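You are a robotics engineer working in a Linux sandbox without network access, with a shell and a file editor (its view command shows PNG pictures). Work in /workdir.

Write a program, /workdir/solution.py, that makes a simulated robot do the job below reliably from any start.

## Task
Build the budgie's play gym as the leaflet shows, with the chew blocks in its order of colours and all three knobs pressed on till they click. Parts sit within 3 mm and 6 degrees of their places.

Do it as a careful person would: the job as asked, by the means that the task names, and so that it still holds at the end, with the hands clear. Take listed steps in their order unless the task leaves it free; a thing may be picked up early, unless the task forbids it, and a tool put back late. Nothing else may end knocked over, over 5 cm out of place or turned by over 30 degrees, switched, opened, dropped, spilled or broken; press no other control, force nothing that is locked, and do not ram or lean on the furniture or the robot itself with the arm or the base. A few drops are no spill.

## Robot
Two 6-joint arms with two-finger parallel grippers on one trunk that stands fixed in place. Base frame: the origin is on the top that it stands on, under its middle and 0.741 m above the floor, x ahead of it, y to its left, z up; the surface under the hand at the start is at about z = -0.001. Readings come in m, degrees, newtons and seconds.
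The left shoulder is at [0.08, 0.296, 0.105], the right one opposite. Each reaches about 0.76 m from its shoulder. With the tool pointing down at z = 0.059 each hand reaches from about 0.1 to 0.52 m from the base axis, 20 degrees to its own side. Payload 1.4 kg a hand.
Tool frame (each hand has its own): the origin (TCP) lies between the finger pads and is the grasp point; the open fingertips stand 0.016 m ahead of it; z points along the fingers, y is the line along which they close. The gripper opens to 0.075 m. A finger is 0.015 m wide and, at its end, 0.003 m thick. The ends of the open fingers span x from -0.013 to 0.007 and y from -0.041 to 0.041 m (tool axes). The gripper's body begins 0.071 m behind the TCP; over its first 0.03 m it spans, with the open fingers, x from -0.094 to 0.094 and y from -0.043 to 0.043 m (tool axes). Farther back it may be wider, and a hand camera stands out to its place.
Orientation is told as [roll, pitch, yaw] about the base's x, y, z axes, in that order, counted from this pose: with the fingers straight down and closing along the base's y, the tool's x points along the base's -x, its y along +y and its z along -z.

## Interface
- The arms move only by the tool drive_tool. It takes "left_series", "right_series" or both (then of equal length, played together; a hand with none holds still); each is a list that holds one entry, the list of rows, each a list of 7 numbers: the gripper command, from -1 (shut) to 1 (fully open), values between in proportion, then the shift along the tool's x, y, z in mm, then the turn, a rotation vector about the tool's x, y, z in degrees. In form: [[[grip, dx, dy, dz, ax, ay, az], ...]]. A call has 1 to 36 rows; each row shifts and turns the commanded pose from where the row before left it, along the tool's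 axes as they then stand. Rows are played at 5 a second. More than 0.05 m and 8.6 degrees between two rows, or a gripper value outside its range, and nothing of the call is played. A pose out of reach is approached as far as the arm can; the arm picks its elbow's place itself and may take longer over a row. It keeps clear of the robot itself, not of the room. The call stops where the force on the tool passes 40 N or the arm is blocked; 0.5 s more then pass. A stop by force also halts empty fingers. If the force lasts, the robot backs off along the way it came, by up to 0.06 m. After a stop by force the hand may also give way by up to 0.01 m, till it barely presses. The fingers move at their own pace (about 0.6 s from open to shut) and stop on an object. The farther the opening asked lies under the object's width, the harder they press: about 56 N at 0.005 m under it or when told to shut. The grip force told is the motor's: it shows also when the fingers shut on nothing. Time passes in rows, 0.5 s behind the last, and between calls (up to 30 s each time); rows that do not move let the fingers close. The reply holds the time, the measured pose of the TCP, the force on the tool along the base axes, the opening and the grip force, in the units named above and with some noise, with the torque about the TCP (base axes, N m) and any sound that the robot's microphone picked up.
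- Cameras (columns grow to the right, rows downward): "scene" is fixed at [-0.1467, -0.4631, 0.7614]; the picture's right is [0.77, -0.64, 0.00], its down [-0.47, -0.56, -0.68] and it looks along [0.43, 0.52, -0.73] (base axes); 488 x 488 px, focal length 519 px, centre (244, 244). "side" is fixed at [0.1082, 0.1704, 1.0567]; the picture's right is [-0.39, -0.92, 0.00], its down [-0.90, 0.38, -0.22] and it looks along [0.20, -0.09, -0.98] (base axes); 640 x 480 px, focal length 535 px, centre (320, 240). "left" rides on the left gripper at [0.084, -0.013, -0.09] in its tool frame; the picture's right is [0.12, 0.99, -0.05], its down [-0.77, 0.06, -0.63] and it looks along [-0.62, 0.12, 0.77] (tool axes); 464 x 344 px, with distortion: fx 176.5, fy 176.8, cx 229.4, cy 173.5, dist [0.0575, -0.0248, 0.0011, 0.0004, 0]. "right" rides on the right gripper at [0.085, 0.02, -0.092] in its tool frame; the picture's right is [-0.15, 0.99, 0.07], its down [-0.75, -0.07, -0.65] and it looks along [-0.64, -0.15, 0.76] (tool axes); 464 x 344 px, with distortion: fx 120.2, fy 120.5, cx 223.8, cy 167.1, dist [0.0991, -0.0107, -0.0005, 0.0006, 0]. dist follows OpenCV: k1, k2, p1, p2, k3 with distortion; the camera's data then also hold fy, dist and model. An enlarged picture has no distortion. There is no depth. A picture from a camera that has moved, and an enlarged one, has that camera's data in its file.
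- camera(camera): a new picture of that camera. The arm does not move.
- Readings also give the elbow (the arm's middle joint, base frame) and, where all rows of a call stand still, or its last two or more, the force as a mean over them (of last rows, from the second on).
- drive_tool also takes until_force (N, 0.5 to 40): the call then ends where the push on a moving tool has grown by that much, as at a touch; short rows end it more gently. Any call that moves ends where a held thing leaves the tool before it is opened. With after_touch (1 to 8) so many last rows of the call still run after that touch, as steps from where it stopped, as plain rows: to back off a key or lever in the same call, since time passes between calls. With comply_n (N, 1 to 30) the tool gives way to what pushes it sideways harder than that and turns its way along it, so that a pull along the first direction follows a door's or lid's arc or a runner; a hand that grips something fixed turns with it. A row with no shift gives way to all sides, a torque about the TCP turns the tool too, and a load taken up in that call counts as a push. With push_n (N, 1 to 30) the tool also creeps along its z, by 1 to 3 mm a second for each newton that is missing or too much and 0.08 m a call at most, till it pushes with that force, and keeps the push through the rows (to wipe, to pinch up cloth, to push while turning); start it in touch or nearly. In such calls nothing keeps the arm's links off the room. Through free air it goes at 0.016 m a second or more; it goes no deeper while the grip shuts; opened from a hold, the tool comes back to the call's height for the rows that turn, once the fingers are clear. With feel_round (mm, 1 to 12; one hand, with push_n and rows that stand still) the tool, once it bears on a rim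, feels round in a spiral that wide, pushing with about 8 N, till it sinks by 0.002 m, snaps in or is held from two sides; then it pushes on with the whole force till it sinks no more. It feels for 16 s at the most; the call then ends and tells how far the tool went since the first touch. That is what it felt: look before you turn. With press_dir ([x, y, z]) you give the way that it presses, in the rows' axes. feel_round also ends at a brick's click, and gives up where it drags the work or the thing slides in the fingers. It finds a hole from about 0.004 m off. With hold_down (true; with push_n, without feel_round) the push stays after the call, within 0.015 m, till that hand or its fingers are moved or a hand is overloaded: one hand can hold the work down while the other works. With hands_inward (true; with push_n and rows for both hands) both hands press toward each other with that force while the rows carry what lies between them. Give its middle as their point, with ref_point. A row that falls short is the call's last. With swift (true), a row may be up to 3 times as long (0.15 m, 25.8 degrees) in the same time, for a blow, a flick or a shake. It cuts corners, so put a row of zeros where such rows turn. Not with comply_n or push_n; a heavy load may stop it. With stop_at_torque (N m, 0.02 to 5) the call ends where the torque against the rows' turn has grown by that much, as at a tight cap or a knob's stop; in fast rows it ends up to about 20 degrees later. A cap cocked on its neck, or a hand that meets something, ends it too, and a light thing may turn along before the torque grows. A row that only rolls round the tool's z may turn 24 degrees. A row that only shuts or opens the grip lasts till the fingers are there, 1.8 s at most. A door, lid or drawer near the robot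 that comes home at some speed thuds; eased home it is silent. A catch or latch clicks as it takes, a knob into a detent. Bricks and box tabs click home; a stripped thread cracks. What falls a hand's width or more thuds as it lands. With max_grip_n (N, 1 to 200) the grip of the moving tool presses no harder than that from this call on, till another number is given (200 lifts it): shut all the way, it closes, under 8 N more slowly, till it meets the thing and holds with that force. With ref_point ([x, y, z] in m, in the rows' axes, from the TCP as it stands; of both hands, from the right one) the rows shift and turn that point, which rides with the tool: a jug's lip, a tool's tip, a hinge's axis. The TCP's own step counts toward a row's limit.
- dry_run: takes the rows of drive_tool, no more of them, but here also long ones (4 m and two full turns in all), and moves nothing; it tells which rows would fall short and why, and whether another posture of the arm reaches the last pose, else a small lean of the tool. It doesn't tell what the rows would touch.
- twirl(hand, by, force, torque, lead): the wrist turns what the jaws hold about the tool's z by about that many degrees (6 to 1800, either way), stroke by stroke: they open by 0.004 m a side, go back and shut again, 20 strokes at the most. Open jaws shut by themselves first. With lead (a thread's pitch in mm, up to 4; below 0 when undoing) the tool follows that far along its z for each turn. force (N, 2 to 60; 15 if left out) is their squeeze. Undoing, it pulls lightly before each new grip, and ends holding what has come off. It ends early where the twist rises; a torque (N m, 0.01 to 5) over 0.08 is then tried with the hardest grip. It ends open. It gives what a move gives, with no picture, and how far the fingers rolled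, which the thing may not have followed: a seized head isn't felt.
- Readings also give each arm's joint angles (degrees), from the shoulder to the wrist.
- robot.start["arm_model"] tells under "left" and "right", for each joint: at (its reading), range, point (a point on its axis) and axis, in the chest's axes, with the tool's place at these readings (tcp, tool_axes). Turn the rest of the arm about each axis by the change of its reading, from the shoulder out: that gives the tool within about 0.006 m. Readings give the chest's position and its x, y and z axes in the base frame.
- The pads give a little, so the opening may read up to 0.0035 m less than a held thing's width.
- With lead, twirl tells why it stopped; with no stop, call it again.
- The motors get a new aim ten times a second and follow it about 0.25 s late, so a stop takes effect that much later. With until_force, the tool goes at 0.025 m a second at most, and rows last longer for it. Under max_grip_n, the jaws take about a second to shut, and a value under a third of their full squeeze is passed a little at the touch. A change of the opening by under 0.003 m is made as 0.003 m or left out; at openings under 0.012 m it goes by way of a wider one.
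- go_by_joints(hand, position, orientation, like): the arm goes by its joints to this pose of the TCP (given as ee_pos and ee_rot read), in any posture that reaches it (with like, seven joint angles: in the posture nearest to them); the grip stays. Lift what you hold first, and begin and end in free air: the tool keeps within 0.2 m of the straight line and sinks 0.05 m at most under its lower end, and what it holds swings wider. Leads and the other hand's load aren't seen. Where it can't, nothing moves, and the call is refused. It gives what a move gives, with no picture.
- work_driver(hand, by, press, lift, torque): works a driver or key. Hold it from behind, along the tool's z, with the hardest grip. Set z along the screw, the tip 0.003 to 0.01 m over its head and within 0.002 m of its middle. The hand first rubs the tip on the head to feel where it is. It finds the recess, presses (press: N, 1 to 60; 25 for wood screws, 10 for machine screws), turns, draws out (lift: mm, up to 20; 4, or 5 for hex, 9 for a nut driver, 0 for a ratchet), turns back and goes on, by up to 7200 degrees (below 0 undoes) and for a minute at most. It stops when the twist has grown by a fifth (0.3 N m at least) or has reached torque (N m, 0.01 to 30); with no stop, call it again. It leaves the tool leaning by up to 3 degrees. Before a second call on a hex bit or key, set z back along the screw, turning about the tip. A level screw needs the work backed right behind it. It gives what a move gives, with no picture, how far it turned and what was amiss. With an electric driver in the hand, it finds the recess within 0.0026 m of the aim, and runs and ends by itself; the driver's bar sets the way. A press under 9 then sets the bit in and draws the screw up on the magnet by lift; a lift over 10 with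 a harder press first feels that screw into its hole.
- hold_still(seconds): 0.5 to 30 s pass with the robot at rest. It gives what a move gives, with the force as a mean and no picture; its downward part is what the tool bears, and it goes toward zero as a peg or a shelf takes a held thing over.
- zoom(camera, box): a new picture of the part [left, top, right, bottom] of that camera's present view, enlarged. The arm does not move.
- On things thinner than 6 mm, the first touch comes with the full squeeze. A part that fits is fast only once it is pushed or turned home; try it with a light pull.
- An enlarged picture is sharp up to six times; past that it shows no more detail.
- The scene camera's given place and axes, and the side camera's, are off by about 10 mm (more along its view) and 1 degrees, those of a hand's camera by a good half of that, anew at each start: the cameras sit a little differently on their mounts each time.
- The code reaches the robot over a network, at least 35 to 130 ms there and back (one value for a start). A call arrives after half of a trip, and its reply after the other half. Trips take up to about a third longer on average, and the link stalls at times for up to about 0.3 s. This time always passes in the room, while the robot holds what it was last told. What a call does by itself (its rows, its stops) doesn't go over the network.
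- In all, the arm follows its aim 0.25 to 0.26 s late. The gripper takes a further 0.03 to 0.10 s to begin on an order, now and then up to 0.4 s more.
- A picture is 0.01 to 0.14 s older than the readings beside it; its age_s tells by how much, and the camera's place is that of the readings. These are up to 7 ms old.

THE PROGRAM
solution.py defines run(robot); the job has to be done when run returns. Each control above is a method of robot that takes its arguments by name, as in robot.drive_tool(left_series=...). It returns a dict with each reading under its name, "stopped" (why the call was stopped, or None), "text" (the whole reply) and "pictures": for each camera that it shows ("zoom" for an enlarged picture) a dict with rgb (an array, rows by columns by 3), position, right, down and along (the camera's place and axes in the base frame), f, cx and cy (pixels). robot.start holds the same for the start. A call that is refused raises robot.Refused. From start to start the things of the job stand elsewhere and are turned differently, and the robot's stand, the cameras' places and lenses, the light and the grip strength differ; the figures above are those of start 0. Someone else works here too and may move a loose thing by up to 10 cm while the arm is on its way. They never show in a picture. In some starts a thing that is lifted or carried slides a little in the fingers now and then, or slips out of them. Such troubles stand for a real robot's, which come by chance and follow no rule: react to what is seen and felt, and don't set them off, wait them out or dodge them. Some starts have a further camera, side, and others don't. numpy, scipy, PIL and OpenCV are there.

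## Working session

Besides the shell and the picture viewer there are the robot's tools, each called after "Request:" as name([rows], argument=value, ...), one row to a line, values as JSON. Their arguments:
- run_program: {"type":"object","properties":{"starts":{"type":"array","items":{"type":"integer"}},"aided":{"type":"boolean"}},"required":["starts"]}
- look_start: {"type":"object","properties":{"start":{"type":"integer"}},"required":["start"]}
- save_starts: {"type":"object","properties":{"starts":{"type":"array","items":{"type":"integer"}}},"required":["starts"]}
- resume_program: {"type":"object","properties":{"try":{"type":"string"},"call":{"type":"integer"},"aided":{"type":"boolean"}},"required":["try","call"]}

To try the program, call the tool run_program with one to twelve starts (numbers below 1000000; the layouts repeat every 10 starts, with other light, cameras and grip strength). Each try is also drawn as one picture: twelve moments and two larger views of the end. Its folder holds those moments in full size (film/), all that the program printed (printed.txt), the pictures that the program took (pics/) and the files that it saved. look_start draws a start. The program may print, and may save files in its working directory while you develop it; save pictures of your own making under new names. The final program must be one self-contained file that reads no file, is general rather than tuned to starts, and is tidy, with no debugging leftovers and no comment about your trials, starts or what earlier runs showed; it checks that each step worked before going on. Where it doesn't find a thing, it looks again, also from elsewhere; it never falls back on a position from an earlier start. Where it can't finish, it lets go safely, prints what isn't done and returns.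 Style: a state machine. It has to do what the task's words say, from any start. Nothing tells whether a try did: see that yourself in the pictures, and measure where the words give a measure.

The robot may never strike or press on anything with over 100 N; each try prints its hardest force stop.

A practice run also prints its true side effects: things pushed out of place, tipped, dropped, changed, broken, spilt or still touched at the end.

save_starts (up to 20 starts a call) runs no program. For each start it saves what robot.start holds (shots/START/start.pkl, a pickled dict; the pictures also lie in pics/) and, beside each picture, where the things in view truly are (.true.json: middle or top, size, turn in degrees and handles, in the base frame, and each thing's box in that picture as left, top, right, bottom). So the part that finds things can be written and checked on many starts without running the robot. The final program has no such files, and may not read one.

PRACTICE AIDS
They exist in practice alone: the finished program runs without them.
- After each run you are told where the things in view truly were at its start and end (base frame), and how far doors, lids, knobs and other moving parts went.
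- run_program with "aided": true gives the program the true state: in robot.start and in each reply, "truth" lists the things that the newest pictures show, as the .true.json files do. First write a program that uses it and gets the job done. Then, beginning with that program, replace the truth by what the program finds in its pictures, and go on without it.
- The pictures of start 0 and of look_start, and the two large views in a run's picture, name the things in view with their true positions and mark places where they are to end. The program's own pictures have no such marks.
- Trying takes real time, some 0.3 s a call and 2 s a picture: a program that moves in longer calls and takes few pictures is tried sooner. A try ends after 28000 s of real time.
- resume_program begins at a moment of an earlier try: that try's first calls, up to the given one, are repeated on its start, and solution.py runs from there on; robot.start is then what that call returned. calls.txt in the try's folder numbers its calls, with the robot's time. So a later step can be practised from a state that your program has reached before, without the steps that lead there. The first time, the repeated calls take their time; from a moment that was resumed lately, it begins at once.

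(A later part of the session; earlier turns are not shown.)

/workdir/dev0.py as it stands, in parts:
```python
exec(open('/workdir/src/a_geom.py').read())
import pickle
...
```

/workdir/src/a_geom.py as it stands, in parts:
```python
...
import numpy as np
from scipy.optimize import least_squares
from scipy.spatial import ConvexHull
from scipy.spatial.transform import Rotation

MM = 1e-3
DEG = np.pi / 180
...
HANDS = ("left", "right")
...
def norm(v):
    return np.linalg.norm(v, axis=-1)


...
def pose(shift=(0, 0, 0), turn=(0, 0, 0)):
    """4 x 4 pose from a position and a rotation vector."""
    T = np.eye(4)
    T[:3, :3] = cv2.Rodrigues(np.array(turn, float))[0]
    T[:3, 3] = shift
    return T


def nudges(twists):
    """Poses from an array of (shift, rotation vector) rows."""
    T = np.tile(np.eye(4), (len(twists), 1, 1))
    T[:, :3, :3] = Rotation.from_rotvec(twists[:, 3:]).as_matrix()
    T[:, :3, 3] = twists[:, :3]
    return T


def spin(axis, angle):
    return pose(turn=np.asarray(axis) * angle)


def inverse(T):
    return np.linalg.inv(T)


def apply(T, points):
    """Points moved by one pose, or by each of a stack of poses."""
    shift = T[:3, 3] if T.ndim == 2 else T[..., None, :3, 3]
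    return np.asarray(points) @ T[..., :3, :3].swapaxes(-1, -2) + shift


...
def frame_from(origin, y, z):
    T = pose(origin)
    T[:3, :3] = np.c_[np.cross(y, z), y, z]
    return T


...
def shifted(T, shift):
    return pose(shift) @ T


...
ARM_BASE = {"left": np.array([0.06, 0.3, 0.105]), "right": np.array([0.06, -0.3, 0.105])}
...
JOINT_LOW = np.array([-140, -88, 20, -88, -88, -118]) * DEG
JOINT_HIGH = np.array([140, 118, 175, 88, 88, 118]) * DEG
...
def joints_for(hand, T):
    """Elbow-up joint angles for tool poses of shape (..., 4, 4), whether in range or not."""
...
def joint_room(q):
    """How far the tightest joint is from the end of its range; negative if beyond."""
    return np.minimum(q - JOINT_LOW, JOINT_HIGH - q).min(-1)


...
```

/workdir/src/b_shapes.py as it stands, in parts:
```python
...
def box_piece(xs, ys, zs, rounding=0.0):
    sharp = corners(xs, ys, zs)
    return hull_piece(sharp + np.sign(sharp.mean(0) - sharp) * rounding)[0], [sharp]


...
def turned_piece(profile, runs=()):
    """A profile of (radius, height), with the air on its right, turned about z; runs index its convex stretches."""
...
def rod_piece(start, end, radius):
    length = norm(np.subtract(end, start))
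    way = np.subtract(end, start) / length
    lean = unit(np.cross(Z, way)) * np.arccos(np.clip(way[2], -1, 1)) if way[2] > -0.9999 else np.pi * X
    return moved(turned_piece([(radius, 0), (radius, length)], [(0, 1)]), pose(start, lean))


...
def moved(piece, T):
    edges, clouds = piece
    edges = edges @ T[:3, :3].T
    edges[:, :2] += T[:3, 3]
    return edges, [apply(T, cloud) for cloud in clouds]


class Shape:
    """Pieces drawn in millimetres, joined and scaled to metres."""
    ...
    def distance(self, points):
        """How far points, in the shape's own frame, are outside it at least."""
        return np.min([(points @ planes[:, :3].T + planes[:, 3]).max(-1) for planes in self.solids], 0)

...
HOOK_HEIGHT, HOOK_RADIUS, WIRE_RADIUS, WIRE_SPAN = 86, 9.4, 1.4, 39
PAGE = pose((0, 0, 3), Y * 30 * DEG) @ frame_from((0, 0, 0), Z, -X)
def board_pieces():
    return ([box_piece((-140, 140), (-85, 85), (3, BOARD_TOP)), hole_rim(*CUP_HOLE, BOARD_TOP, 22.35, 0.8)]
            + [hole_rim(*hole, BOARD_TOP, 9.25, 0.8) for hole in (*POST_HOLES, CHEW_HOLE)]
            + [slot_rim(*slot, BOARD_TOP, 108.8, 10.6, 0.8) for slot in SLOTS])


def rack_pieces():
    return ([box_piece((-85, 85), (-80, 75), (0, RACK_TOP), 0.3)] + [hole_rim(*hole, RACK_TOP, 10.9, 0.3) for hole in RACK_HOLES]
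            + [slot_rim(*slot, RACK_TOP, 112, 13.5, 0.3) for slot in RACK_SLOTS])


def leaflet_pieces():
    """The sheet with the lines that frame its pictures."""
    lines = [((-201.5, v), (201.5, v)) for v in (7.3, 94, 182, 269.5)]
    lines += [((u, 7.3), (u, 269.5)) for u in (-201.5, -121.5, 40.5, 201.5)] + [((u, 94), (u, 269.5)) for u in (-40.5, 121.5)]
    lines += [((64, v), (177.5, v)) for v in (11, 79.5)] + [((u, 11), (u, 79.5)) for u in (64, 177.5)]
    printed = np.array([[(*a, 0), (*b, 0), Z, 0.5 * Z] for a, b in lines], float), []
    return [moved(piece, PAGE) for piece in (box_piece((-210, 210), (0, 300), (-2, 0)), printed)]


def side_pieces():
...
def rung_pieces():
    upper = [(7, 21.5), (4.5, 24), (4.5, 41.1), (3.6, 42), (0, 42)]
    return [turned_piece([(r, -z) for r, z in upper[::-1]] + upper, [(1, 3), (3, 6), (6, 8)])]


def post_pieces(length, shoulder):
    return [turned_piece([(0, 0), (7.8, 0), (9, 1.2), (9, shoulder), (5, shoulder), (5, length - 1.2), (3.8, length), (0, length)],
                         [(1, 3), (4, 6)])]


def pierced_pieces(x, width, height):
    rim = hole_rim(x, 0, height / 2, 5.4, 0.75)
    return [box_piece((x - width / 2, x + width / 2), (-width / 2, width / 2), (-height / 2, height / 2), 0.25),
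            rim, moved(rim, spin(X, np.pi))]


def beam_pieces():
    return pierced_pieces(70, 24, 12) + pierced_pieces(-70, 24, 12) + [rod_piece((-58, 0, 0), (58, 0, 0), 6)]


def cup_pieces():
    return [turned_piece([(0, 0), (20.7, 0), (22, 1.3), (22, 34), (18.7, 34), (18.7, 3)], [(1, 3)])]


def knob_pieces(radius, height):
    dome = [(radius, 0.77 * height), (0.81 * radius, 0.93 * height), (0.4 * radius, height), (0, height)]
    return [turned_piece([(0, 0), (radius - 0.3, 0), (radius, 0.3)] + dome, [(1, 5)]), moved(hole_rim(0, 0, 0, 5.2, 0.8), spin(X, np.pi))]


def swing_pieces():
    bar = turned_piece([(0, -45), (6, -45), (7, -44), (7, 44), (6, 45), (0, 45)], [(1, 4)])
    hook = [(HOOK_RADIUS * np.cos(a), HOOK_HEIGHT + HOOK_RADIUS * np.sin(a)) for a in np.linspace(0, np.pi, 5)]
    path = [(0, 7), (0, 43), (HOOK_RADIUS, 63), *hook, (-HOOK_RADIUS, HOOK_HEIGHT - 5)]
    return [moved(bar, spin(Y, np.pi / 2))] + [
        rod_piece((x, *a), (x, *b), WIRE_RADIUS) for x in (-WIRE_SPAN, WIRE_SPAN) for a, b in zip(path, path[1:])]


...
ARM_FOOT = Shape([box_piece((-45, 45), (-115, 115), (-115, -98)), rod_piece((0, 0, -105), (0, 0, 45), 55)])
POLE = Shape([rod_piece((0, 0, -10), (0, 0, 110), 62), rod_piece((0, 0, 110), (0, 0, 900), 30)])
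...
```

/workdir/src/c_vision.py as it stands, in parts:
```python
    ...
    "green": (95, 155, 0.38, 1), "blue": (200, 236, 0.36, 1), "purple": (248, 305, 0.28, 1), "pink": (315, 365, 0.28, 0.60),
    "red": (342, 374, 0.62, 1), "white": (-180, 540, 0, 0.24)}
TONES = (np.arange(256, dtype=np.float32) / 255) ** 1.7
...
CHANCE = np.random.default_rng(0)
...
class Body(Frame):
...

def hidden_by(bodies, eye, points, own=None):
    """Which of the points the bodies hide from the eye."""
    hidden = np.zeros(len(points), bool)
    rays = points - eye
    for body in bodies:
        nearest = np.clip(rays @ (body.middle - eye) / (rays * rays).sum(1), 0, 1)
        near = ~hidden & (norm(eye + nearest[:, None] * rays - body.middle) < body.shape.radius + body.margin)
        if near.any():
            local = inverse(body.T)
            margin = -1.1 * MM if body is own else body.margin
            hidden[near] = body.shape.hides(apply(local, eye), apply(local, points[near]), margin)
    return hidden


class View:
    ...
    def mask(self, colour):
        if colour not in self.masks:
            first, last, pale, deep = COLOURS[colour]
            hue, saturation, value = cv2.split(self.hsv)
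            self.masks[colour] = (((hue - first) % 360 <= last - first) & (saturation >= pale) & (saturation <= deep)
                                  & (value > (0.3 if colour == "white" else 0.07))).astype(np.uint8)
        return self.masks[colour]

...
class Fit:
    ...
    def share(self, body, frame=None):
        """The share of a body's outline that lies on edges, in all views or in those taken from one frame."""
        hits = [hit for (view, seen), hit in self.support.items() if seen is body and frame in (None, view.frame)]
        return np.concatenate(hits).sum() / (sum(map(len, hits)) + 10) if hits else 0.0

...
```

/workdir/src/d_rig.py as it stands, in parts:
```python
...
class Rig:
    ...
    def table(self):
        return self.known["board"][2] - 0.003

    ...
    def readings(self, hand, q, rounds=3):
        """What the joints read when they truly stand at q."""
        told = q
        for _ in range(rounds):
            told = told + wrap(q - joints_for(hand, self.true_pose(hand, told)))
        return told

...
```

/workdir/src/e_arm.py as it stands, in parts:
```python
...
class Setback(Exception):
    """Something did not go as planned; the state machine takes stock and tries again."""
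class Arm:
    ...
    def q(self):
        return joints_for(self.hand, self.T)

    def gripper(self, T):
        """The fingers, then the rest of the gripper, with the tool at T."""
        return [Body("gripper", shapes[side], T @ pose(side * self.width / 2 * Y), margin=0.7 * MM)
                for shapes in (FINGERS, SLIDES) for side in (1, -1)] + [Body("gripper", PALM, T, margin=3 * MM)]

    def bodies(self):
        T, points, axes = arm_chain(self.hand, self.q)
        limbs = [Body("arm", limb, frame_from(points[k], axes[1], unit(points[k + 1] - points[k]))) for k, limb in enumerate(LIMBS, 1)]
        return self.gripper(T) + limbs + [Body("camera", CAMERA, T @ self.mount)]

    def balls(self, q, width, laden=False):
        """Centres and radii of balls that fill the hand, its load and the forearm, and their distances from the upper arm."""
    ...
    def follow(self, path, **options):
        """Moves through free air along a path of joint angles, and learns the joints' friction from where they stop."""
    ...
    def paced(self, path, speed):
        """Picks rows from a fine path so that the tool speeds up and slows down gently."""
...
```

View /workdir/v/a.png

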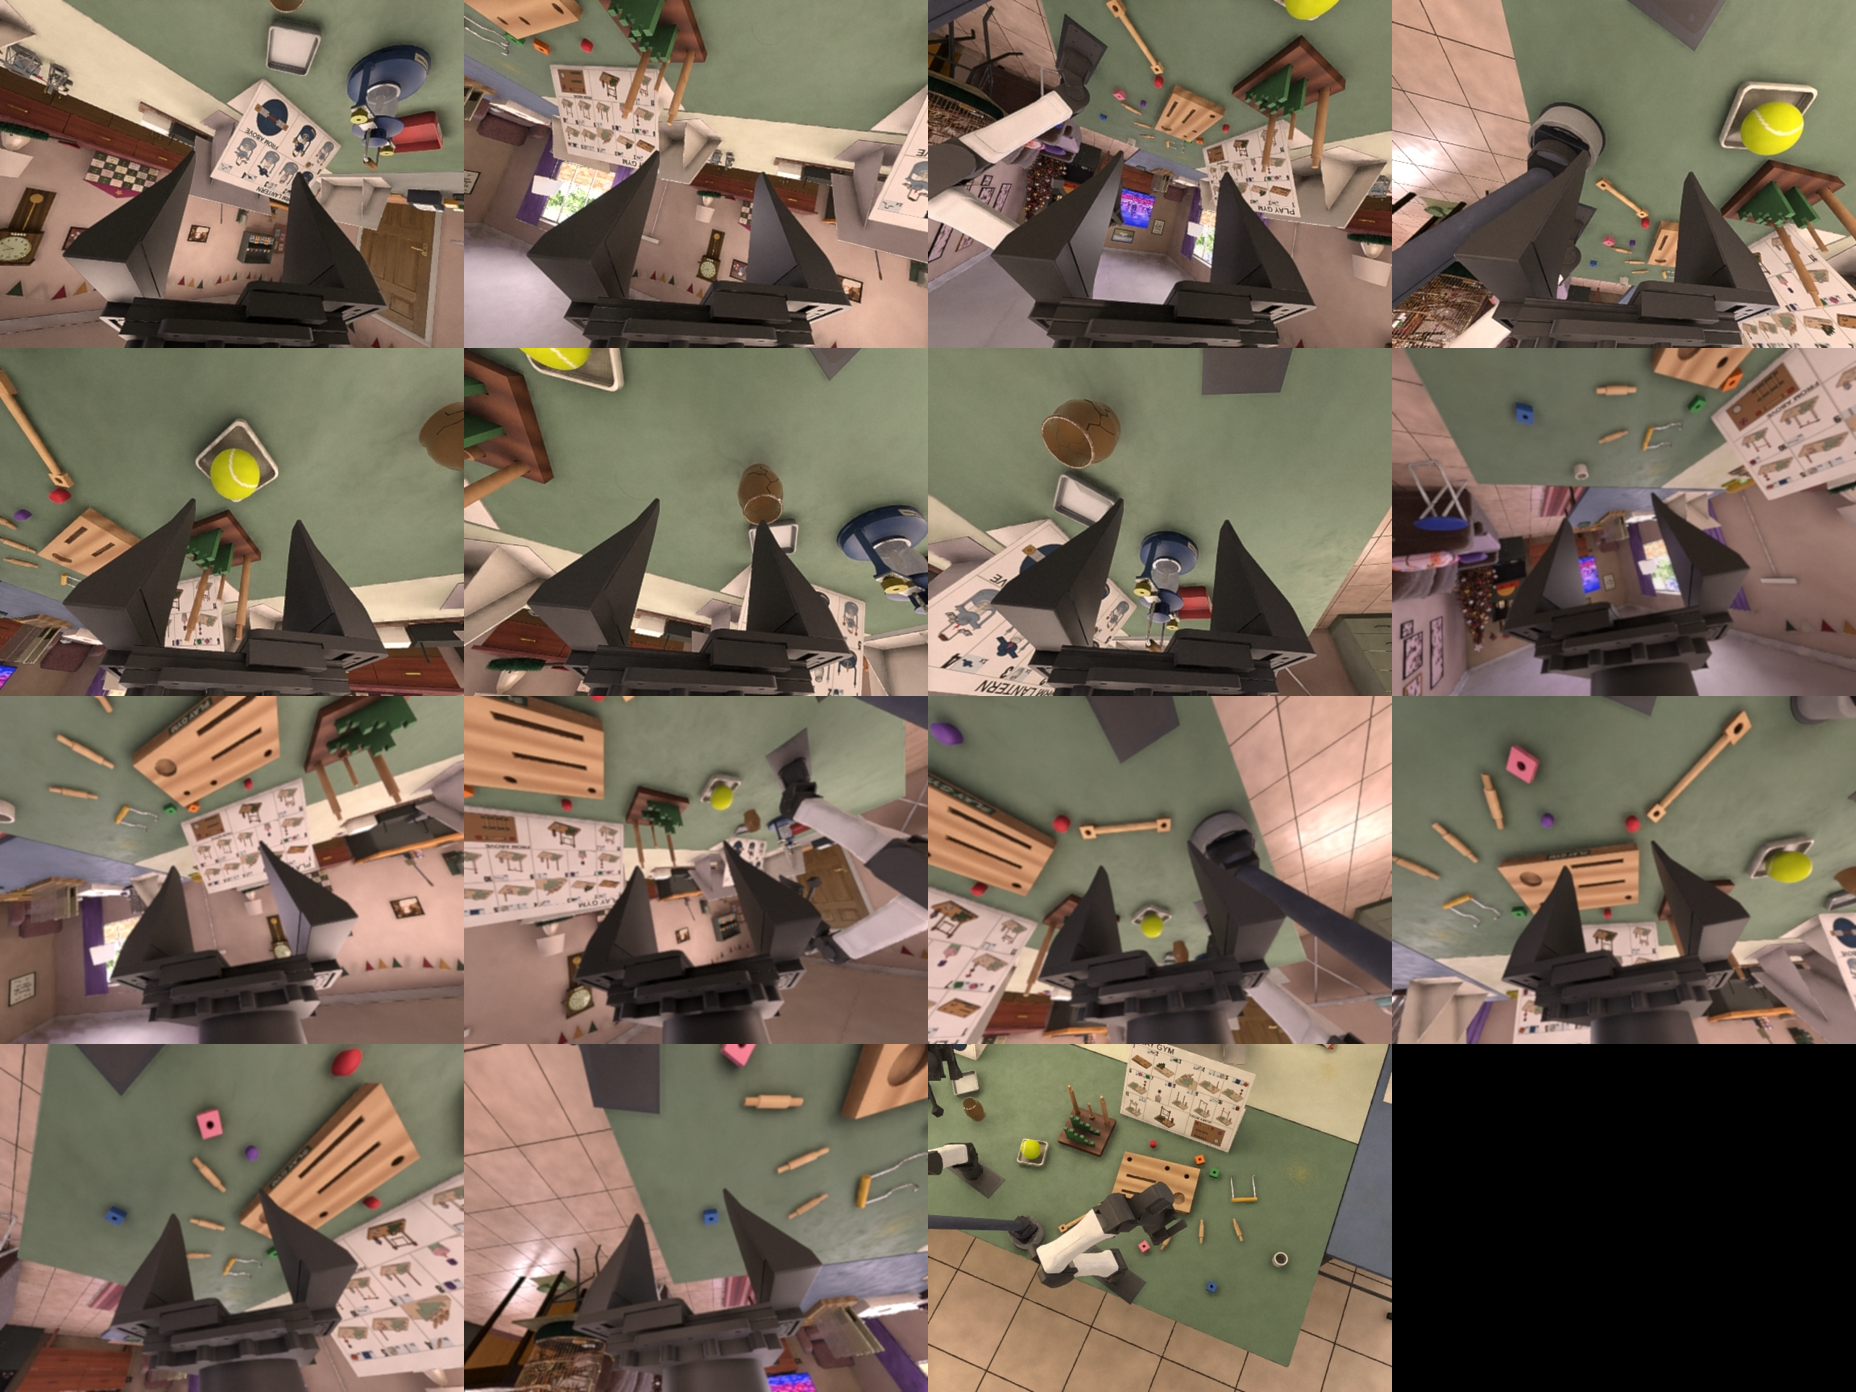

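```bash
cd /workdir && python3 - <<'E'
import re
p='src/a_geom.py';s=open(p).read()
s=s.replace('''from scipy.optimize import least_squares
''','''from scipy.optimize import least_squares
from scipy.sparse.csgraph import dijkstra
''')
s=s.replace('''def inverse(T):''','''def turns(axis, count):
    """Evenly spaced turns about an axis."""
    return nudges(np.outer(np.arange(count) * 2 * np.pi / count, np.r_[0, 0, 0, axis]))


def products(firsts, seconds):
    return (np.asarray(firsts)[:, None] @ seconds).reshape(-1, 4, 4)


def inverse(T):''')
open(p,'w').write(s)
p='src/b_shapes.py';s=open(p).read()
s=s.replace('''    return [moved(piece, PAGE) for piece in (box_piece((-210, 210), (0, 300), (-2, 0)), printed)]
''','''    stand = np.zeros((0, 4, 3)), [np.array([(x, y, z) for x, z in ((8, 0), (170, 0), (125, 200)) for y in (-140, 140)], float)]
    return [moved(piece, PAGE) for piece in (box_piece((-210, 210), (0, 300), (-2, 0)), printed)] + [stand]


def ball_pieces():
    """A tennis ball in its tray."""
    ball = turned_piece([(33 * np.sin(a), 35 - 33 * np.cos(a)) for a in np.linspace(0, np.pi, 13)], [(1, 11)])
    return [ball, (np.zeros((0, 4, 3)), rod_piece((0, 0, 0), (0, 0, 20), 70)[1])]
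''')
open(p,'w').write(s)
p='src/c_vision.py';s=open(p).read()
s=s.replace('''"red": (342, 374, 0.62, 1), "white": (-180, 540, 0, 0.24)}''','''"red": (342, 374, 0.62, 1), "lime": (56, 88, 0.6, 1), "white": (-180, 540, 0, 0.33)}''')
s=s.replace('''            self.masks[colour] = (((hue - first) % 360 <= last - first) & (saturation >= pale) & (saturation <= deep)
                                  & (value > (0.3 if colour == "white" else 0.07))).astype(np.uint8)''','''            grey = value * (1 - saturation)
            bright = grey > min(1.3 * np.median(grey), 0.6) if colour == "white" else value > 0.07
            self.masks[colour] = (((hue - first) % 360 <= last - first) & (saturation >= pale) & (saturation <= deep) & bright).astype(np.uint8)''')
s=s.replace('''def hidden_by(bodies, eye, points, own=None):''','''def hidden_by(bodies, eye, points, own=None, extra=0.0):''')
s=s.replace('''body.shape.radius + body.margin)''','''body.shape.radius + body.margin + extra)''')
s=s.replace('''if body is own else body.margin
''','''if body is own else body.margin + extra
''')
open(p,'w').write(s)
E
cat > src/f_parts.py <<'E'


# ---------------------------------------------------------------- the things on the table, and how they can be gripped

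UPRIGHT = np.eye(4)
LEANS = (-30, -15, 0, 10, 20, 30, 40)
STEEP_LEANS = (-60, -45, 50, 60, 75)


@dataclass
class Grip:
    T: np.ndarray  # the tool's pose on the part
    width: float
    cost: float


def pinches(scale, point, across, down, width, depth, leans=LEANS, cants=(0,), cost=0.0):
    """Grips that close along `across` on a point, with the fingertips `depth` farther down than it.
    They lean about the closing line; on a round rod they may also cant about the rod."""
    grips = []
    for lean, cant in itertools.product(np.multiply(leans, DEG), np.multiply(cants, DEG)):
        spare = depth * scale - 6 * abs(np.sin(lean)) - width / 2 * abs(np.sin(cant))
        overlap = np.clip(spare / max(np.cos(lean), 0.5), 3, 15)
        T = frame_from(np.multiply(point, scale * MM), across, down) @ spin(X, cant) @ spin(Y, -lean)
        awkward = cost + 0.8 * (lean - 10 * DEG) ** 2 + 12 * cant ** 2
        grips.append(Grip(T @ pose((-MM, 0, (overlap - 16) * MM)), width * scale * MM, awkward))
    return grips


class Kind:
    """What things of one kind share. Of the ways that it may rest on a level top, the first is the usual one;
    `patch` is the size in square millimetres that its colour shows in a picture, around the point `anchor`."""

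    def __init__(self, scale, pieces, patch, symmetries=(UPRIGHT,), rests=(UPRIGHT,), grips=(), anchor=None):
        self.shape, self.patch = Shape(pieces, scale), patch * MM ** 2
        self.symmetries, self.grips = np.array(symmetries), [grip for group in grips for grip in group]
        self.anchor = self.shape.middle if anchor is None else np.multiply(anchor, scale * MM)
        self.rests = [shifted(T, -np.r_[apply(T, self.anchor)[:2], apply(T, self.shape.points)[:, 2].min()]) for T in rests]


def kit(s):
    """The kinds of things by name, at the scale s."""
    lying, over, all_round, ways = spin(X, np.pi / 2), spin(X, np.pi), turns(Z, 24), (1, -1)
    every_lean, high_leans = LEANS + STEEP_LEANS, (-60, -30, -15, 0, 15, 30, 40, 50, 60, 75, 90)

    def knob(radius, height):
        grips = [pinches(s, (0, 0, 0.5 * height), Y, -Z, 2 * radius, 0.5 * height - 3, every_lean),
                 pinches(s, (0, 0, 0.4 * height), Y, Z, 2 * radius, 7, (-45, -30, 40, 50, 60), cost=1)]
        return Kind(s, knob_pieces(radius, height), 3.6 * radius ** 2, all_round, (UPRIGHT, lying, over), grips)

    return {
        "board": Kind(s, board_pieces(), 36000, anchor=(0, 0, 24)),
        "rack": Kind(s, rack_pieces(), 15000, anchor=(0, -2, 18)),
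        "leaflet": Kind(s, leaflet_pieces(), 5500, anchor=apply(PAGE, (120.7, 45, 0))),
        "ball": Kind(1, ball_pieces(), 3200, all_round, anchor=(0, 0, 35)),
        "ladder side": Kind(s, side_pieces(), 4500, rests=(lying, inverse(lying), UPRIGHT), anchor=(10, 0, 32), grips=[
            *(pinches(s, point, way * Y, -Z, 9.8, 14, every_lean) for way in ways for point in ((32, 0, 62), (8, 0, 40))),
            *(pinches(s, (35.9, 0, 76), way * X, -Z, 35.8, 12, every_lean, cost=0.3) for way in ways)]),
        "rung": Kind(s, rung_pieces(), 900, products(all_round, turns(Y, 2)), (lying,), [
            pinches(s, (0, 0, -z), X, -Y, 14, 5.5, cost=z / 40) for z in (2, 7, 12)]),
        "chew post": Kind(s, post_pieces(116.5, 34), 1300, all_round, (lying,), [
            *(pinches(s, (0, 0, z), Y, -Z, 10, 14, high_leans, cost=z / 100) for z in (65, 85, 103)),
            pinches(s, (0, 0, 70), Y, -Z, 10, 8, (-75, -60, 60, 75), cost=1.5)]),
        "swing post": Kind(s, post_pieces(192, 170), 3000, all_round, (lying,), [
            *(pinches(s, (0, 0, z), Y, -Z, 18, 14, high_leans, cost=z / 100) for z in (100, 120, 140, 158)),
            pinches(s, (0, 0, 110), Y, -Z, 18, 8, (-75, -60, 60, 75, 90), cost=2)]),
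        "cup": Kind(s, cup_pieces(), 1100, all_round, (UPRIGHT, lying, over), [
            pinches(s, (0, 0, 27), Y, -Z, 44, 11, every_lean), pinches(s, (0, 0, 10), Y, Z, 44, 11, every_lean, cost=1)]),
        "block": Kind(s, pierced_pieces(0, 30, 18), 1000, products(turns(Z, 4), turns(X, 2)), (UPRIGHT, lying), [
            pinches(s, (0, 0, 3), Y, -Z, 30, 9, every_lean)]),
        "purple knob": knob(10, 20.5),
        "red knob": knob(12, 24),
        "beam": Kind(s, beam_pieces(), 2300, products(turns(Z, 2), turns(X, 2)), (UPRIGHT, lying), [
            pinches(s, (x, 0, 0), Y, -Z, 12, 5, cants=(-18, -9, 0, 9, 18), cost=abs(x) / 60) for x in (0, 30)]),
        "swing": Kind(s, swing_pieces(), 1100, rests=(spin(X, -86.5 * DEG), spin(X, 87.4 * DEG)), anchor=(0, 0, 0), grips=[
            *(pinches(s, (0, 0, 0), way * Z, face * Y, 14, 5.5, cants=(-18, 0, 18)) for way in ways for face in ways),
            *(pinches(s, (x, 0, 28), way * X, face * Y, 2.8, 7, cost=0.5) for way in ways for face in ways for x in (-WIRE_SPAN, WIRE_SPAN))])}


class Thing(Body):
    """A thing of the job. Its pose is None while it is not found; `base` is the board or rack that carries it."""

    def __init__(self, name, kind, colour):
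        super().__init__(name, kind.shape, colour=colour)
        self.kind, self.base = kind, None


BLOCK_COLOURS = ("blue", "orange", "green", "pink")
PARTS = ([("ladder side", "green")] * 2 + [("rung", "wood")] * 3 + [("swing post", "wood")] * 2 + [("red knob", "red")] * 2
         + [("block", colour) for colour in BLOCK_COLOURS]
         + [("chew post", "wood"), ("beam", "wood"), ("cup", "white"), ("purple knob", "purple"), ("swing", "yellow")])
E
cat > src/g_space.py <<'E'


# ---------------------------------------------------------------- what stands where, and the ways between

UNSEEN = [Body("unseen", Shape([box_piece((x, 1000), (-1000, 1000), (-50, z))]), UPRIGHT) for x, z in ((-100, 70), (320, 215), (500, 290))]
FIXTURES = [Body("pole", POLE, UPRIGHT, margin=12 * MM)] + [Body("foot", ARM_FOOT, pose(ARM_BASE[hand])) for hand in HANDS]
JOINT_REACH = np.array([0.35, 0.35, 0.3, 0.22, 0.18, 0.1])


def posture(hand, bearing, radius, height, lean):
    """Joint angles for a tool that leans outward; the bearing counts away from the other arm."""
    base = pose(ARM_BASE[hand] * [1, 1, 0], np.sign(ARM_BASE[hand][1]) * bearing * DEG * Z)
    return joints_for(hand, base @ pose((radius, 0, height), (180 - lean) * DEG * Y))


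class World:
    def __init__(self, rig, arms):
        self.rig, self.arms = rig, arms
        self.furnish()

    def furnish(self):
        """Makes the things anew, at the kit's size as now known."""
        kinds, self.scale = kit(self.rig.scale), self.rig.scale
        self.board, self.rack, self.leaflet, self.ball = (Thing(name, kinds[name], colour) for name, colour in (
            ("board", "wood"), ("rack", "rack"), ("leaflet", None), ("ball", "lime")))
        self.parts = [Thing(name, kinds[name], colour) for name, colour in PARTS]
        self.things = [self.board, self.rack, self.leaflet, self.ball, *self.parts]

    def on(self, base, *place):
        """The pose at a place on the board or rack, given in the kit's nominal millimetres."""
        return base.T @ pose(np.multiply(place, self.scale * MM))

    def named(self, name):
        return [part for part in self.parts if part.name == name]

    def riders(self, base):
        return [part for part in self.parts if part.base is base]

    def standing(self, but=()):
        """The things that are found and not in a hand."""
        away = [*but, *(arm.held for arm in self.arms.values())]
        return [thing for thing in self.things if thing.T is not None and thing not in away]

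    def other(self, arm):
        return next(other for other in self.arms.values() if other is not arm)

    def obstacles(self, but=()):
        return self.standing(but) + FIXTURES + (UNSEEN if self.rack.T is None or self.leaflet.T is None else [])

    def gaps(self, arm, q, width, obstacles, laden=False):
        """For each set of joint angles, the hand's distance from the nearest obstacle and its height over the table."""
        centres, radii, apart = arm.balls(q, width, laden)
        gaps = np.minimum(apart - 0.012, norm(centres - ARM_BASE[arm.hand] - 0.02 * Z) - 0.085) - radii
        for body in obstacles:
            local = apply(inverse(body.T), centres)
            near = np.maximum(local - body.shape.high, body.shape.low - local).max(-1) - radii < 0.04
            if near.any():
                gaps[near] = np.minimum(gaps[near], body.shape.distance(local[near]) - radii[near.nonzero()[1]] - body.margin)
        return np.minimum(gaps.min(1), 0.04), (centres[..., 2] - radii).min(1) - self.rig.table

    def route(self, arm, goal):
        """A fine path of joint angles to the goal that keeps clear of everything, the more so away from its ends."""
        ends, obstacles = np.array([arm.q, goal]), self.obstacles() + self.other(arm).bodies()
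        end_gaps = np.array(self.gaps(arm, ends, arm.width, obstacles, True))

        def clear(q, care):
            away = norm((q[:, None] - ends) * JOINT_REACH)
            needed = np.minimum((end_gaps[:, None] - 1.5 * MM + 0.25 * care * away).min(2), care * np.array([[0.025], [0.08]]))
            return (np.array(self.gaps(arm, q, arm.width, obstacles, True)) >= needed).all(0)

        def leg(a, b):
            return np.linspace(a, b, 3 + int(norm((a - b) * JOINT_REACH) / 0.008))

        for care in (1.0, 0.6, 0.3):
            seeds = np.repeat(np.linspace(*ends, 5), 60, 0)
            seeds += CHANCE.uniform(0.05, 1, (300, 1)) * (CHANCE.normal(size=(300, 6)) * [12, 14, 14, 14, 14, 14] - [0, 20, 5, 0, 0, 0]) * DEG
            seeds = np.vstack([seeds, *(posture(arm.hand, bearing, 0.2, 0.3, 40) for bearing in range(-60, 61, 20))])
            seeds = np.clip(seeds, JOINT_LOW + 3 * DEG, JOINT_HIGH - 3 * DEG)
            seeds = seeds[arm.room(seeds) > 1.5 * DEG]
            nodes = np.vstack([ends, seeds[clear(seeds, care)]])
            lengths, checked = norm((nodes[:, None] - nodes) * JOINT_REACH) + 0.04, set()
            for _ in range(120):
                before, stops = dijkstra(lengths, indices=1, return_predecessors=True)[1], [0]
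                while before[stops[-1]] >= 0:
                    stops.append(before[stops[-1]])
                for a, b in zip(stops, stops[1:]):
                    if (a, b) not in checked and not clear(leg(nodes[a], nodes[b]), care).all():
                        lengths[a, b] = lengths[b, a] = np.inf
                        lengths[[a, b]] += 0.03
                        break
                    checked.add((a, b))
                else:
                    if stops[-1] == 1:
                        return np.vstack([leg(nodes[a], nodes[b]) for a, b in zip(stops, stops[1:])])
                    break
        raise Setback("there is no clear way for the arm")

    def travel(self, arm, goal, speed=0.2):
        if norm((arm.q - goal) * JOINT_REACH) > 0.012:
            arm.follow(arm.paced(self.route(arm, goal), speed))

    def park(self, arm):
        self.travel(arm, posture(arm.hand, 30, 0.18, 0.3, 42))

    def go(self, arm, goal, speed=0.2):
        self.park(self.other(arm))
        self.travel(arm, goal, speed)
E
python3 - <<'E'
p='/workdir/src/e_arm.py';s=open(p).read()
s=s.replace('''    def gripper(self, T):''','''    def room(self, q):
        """How far the readings of the tightest joint are from the end of its range."""
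        return joint_room(self.rig.readings(self.hand, q, 1))

    def gripper(self, T):''')
open(p,'w').write(s)
import pickle
st=pickle.load(open('/workdir/shots/0/start.pkl','rb'))
print([j['range'] for j in st['arm_model']['left']['joints']] if 'joints' in st['arm_model']['left'] else st['arm_model']['left'])
E
```

```text
{'at': [11.8, 25.6, 0.0, 68.67, 86.49, 89.22, 11.2], 'range': [[-148.0, 173.0], [-88.0, 118.0], [0.0, 0.0], [2.0, 175.0], [-88.0, 88.0], [2.0, 178.0], [-118.0, 118.0]], 'point': [[0.06, 0.3, -0.0409], [0.0796, 0.2959, 0.0], [0.0796, 0.2959, 0.0], [0.1912, 0.2726, 0.2381], [0.4348, 0.2217, 0.2797], [0.4725, 0.2138, 0.2052], [0.4333, 0.2215, 0.1704]], 'axis': [[0.0, 0.0, -1.0], [0.2045, 0.9789, 0.0], [0.0, 0.0, 0.0], [0.2045, 0.9789, 0.0], [0.2045, 0.9789, 0.0], [0.9788, -0.2045, -0.0132], [0.0157, 0.0106, 0.9998]], 'slides': [False, False, False, False, False, False, False], 'tcp': [0.3872, 0.2206, 0.0401], 'tool_axes': [[-0.9998, 0.0104, 0.0156], [0.0103, 0.9999, -0.0107], [-0.0157, -0.0106, -0.9998]]}
```

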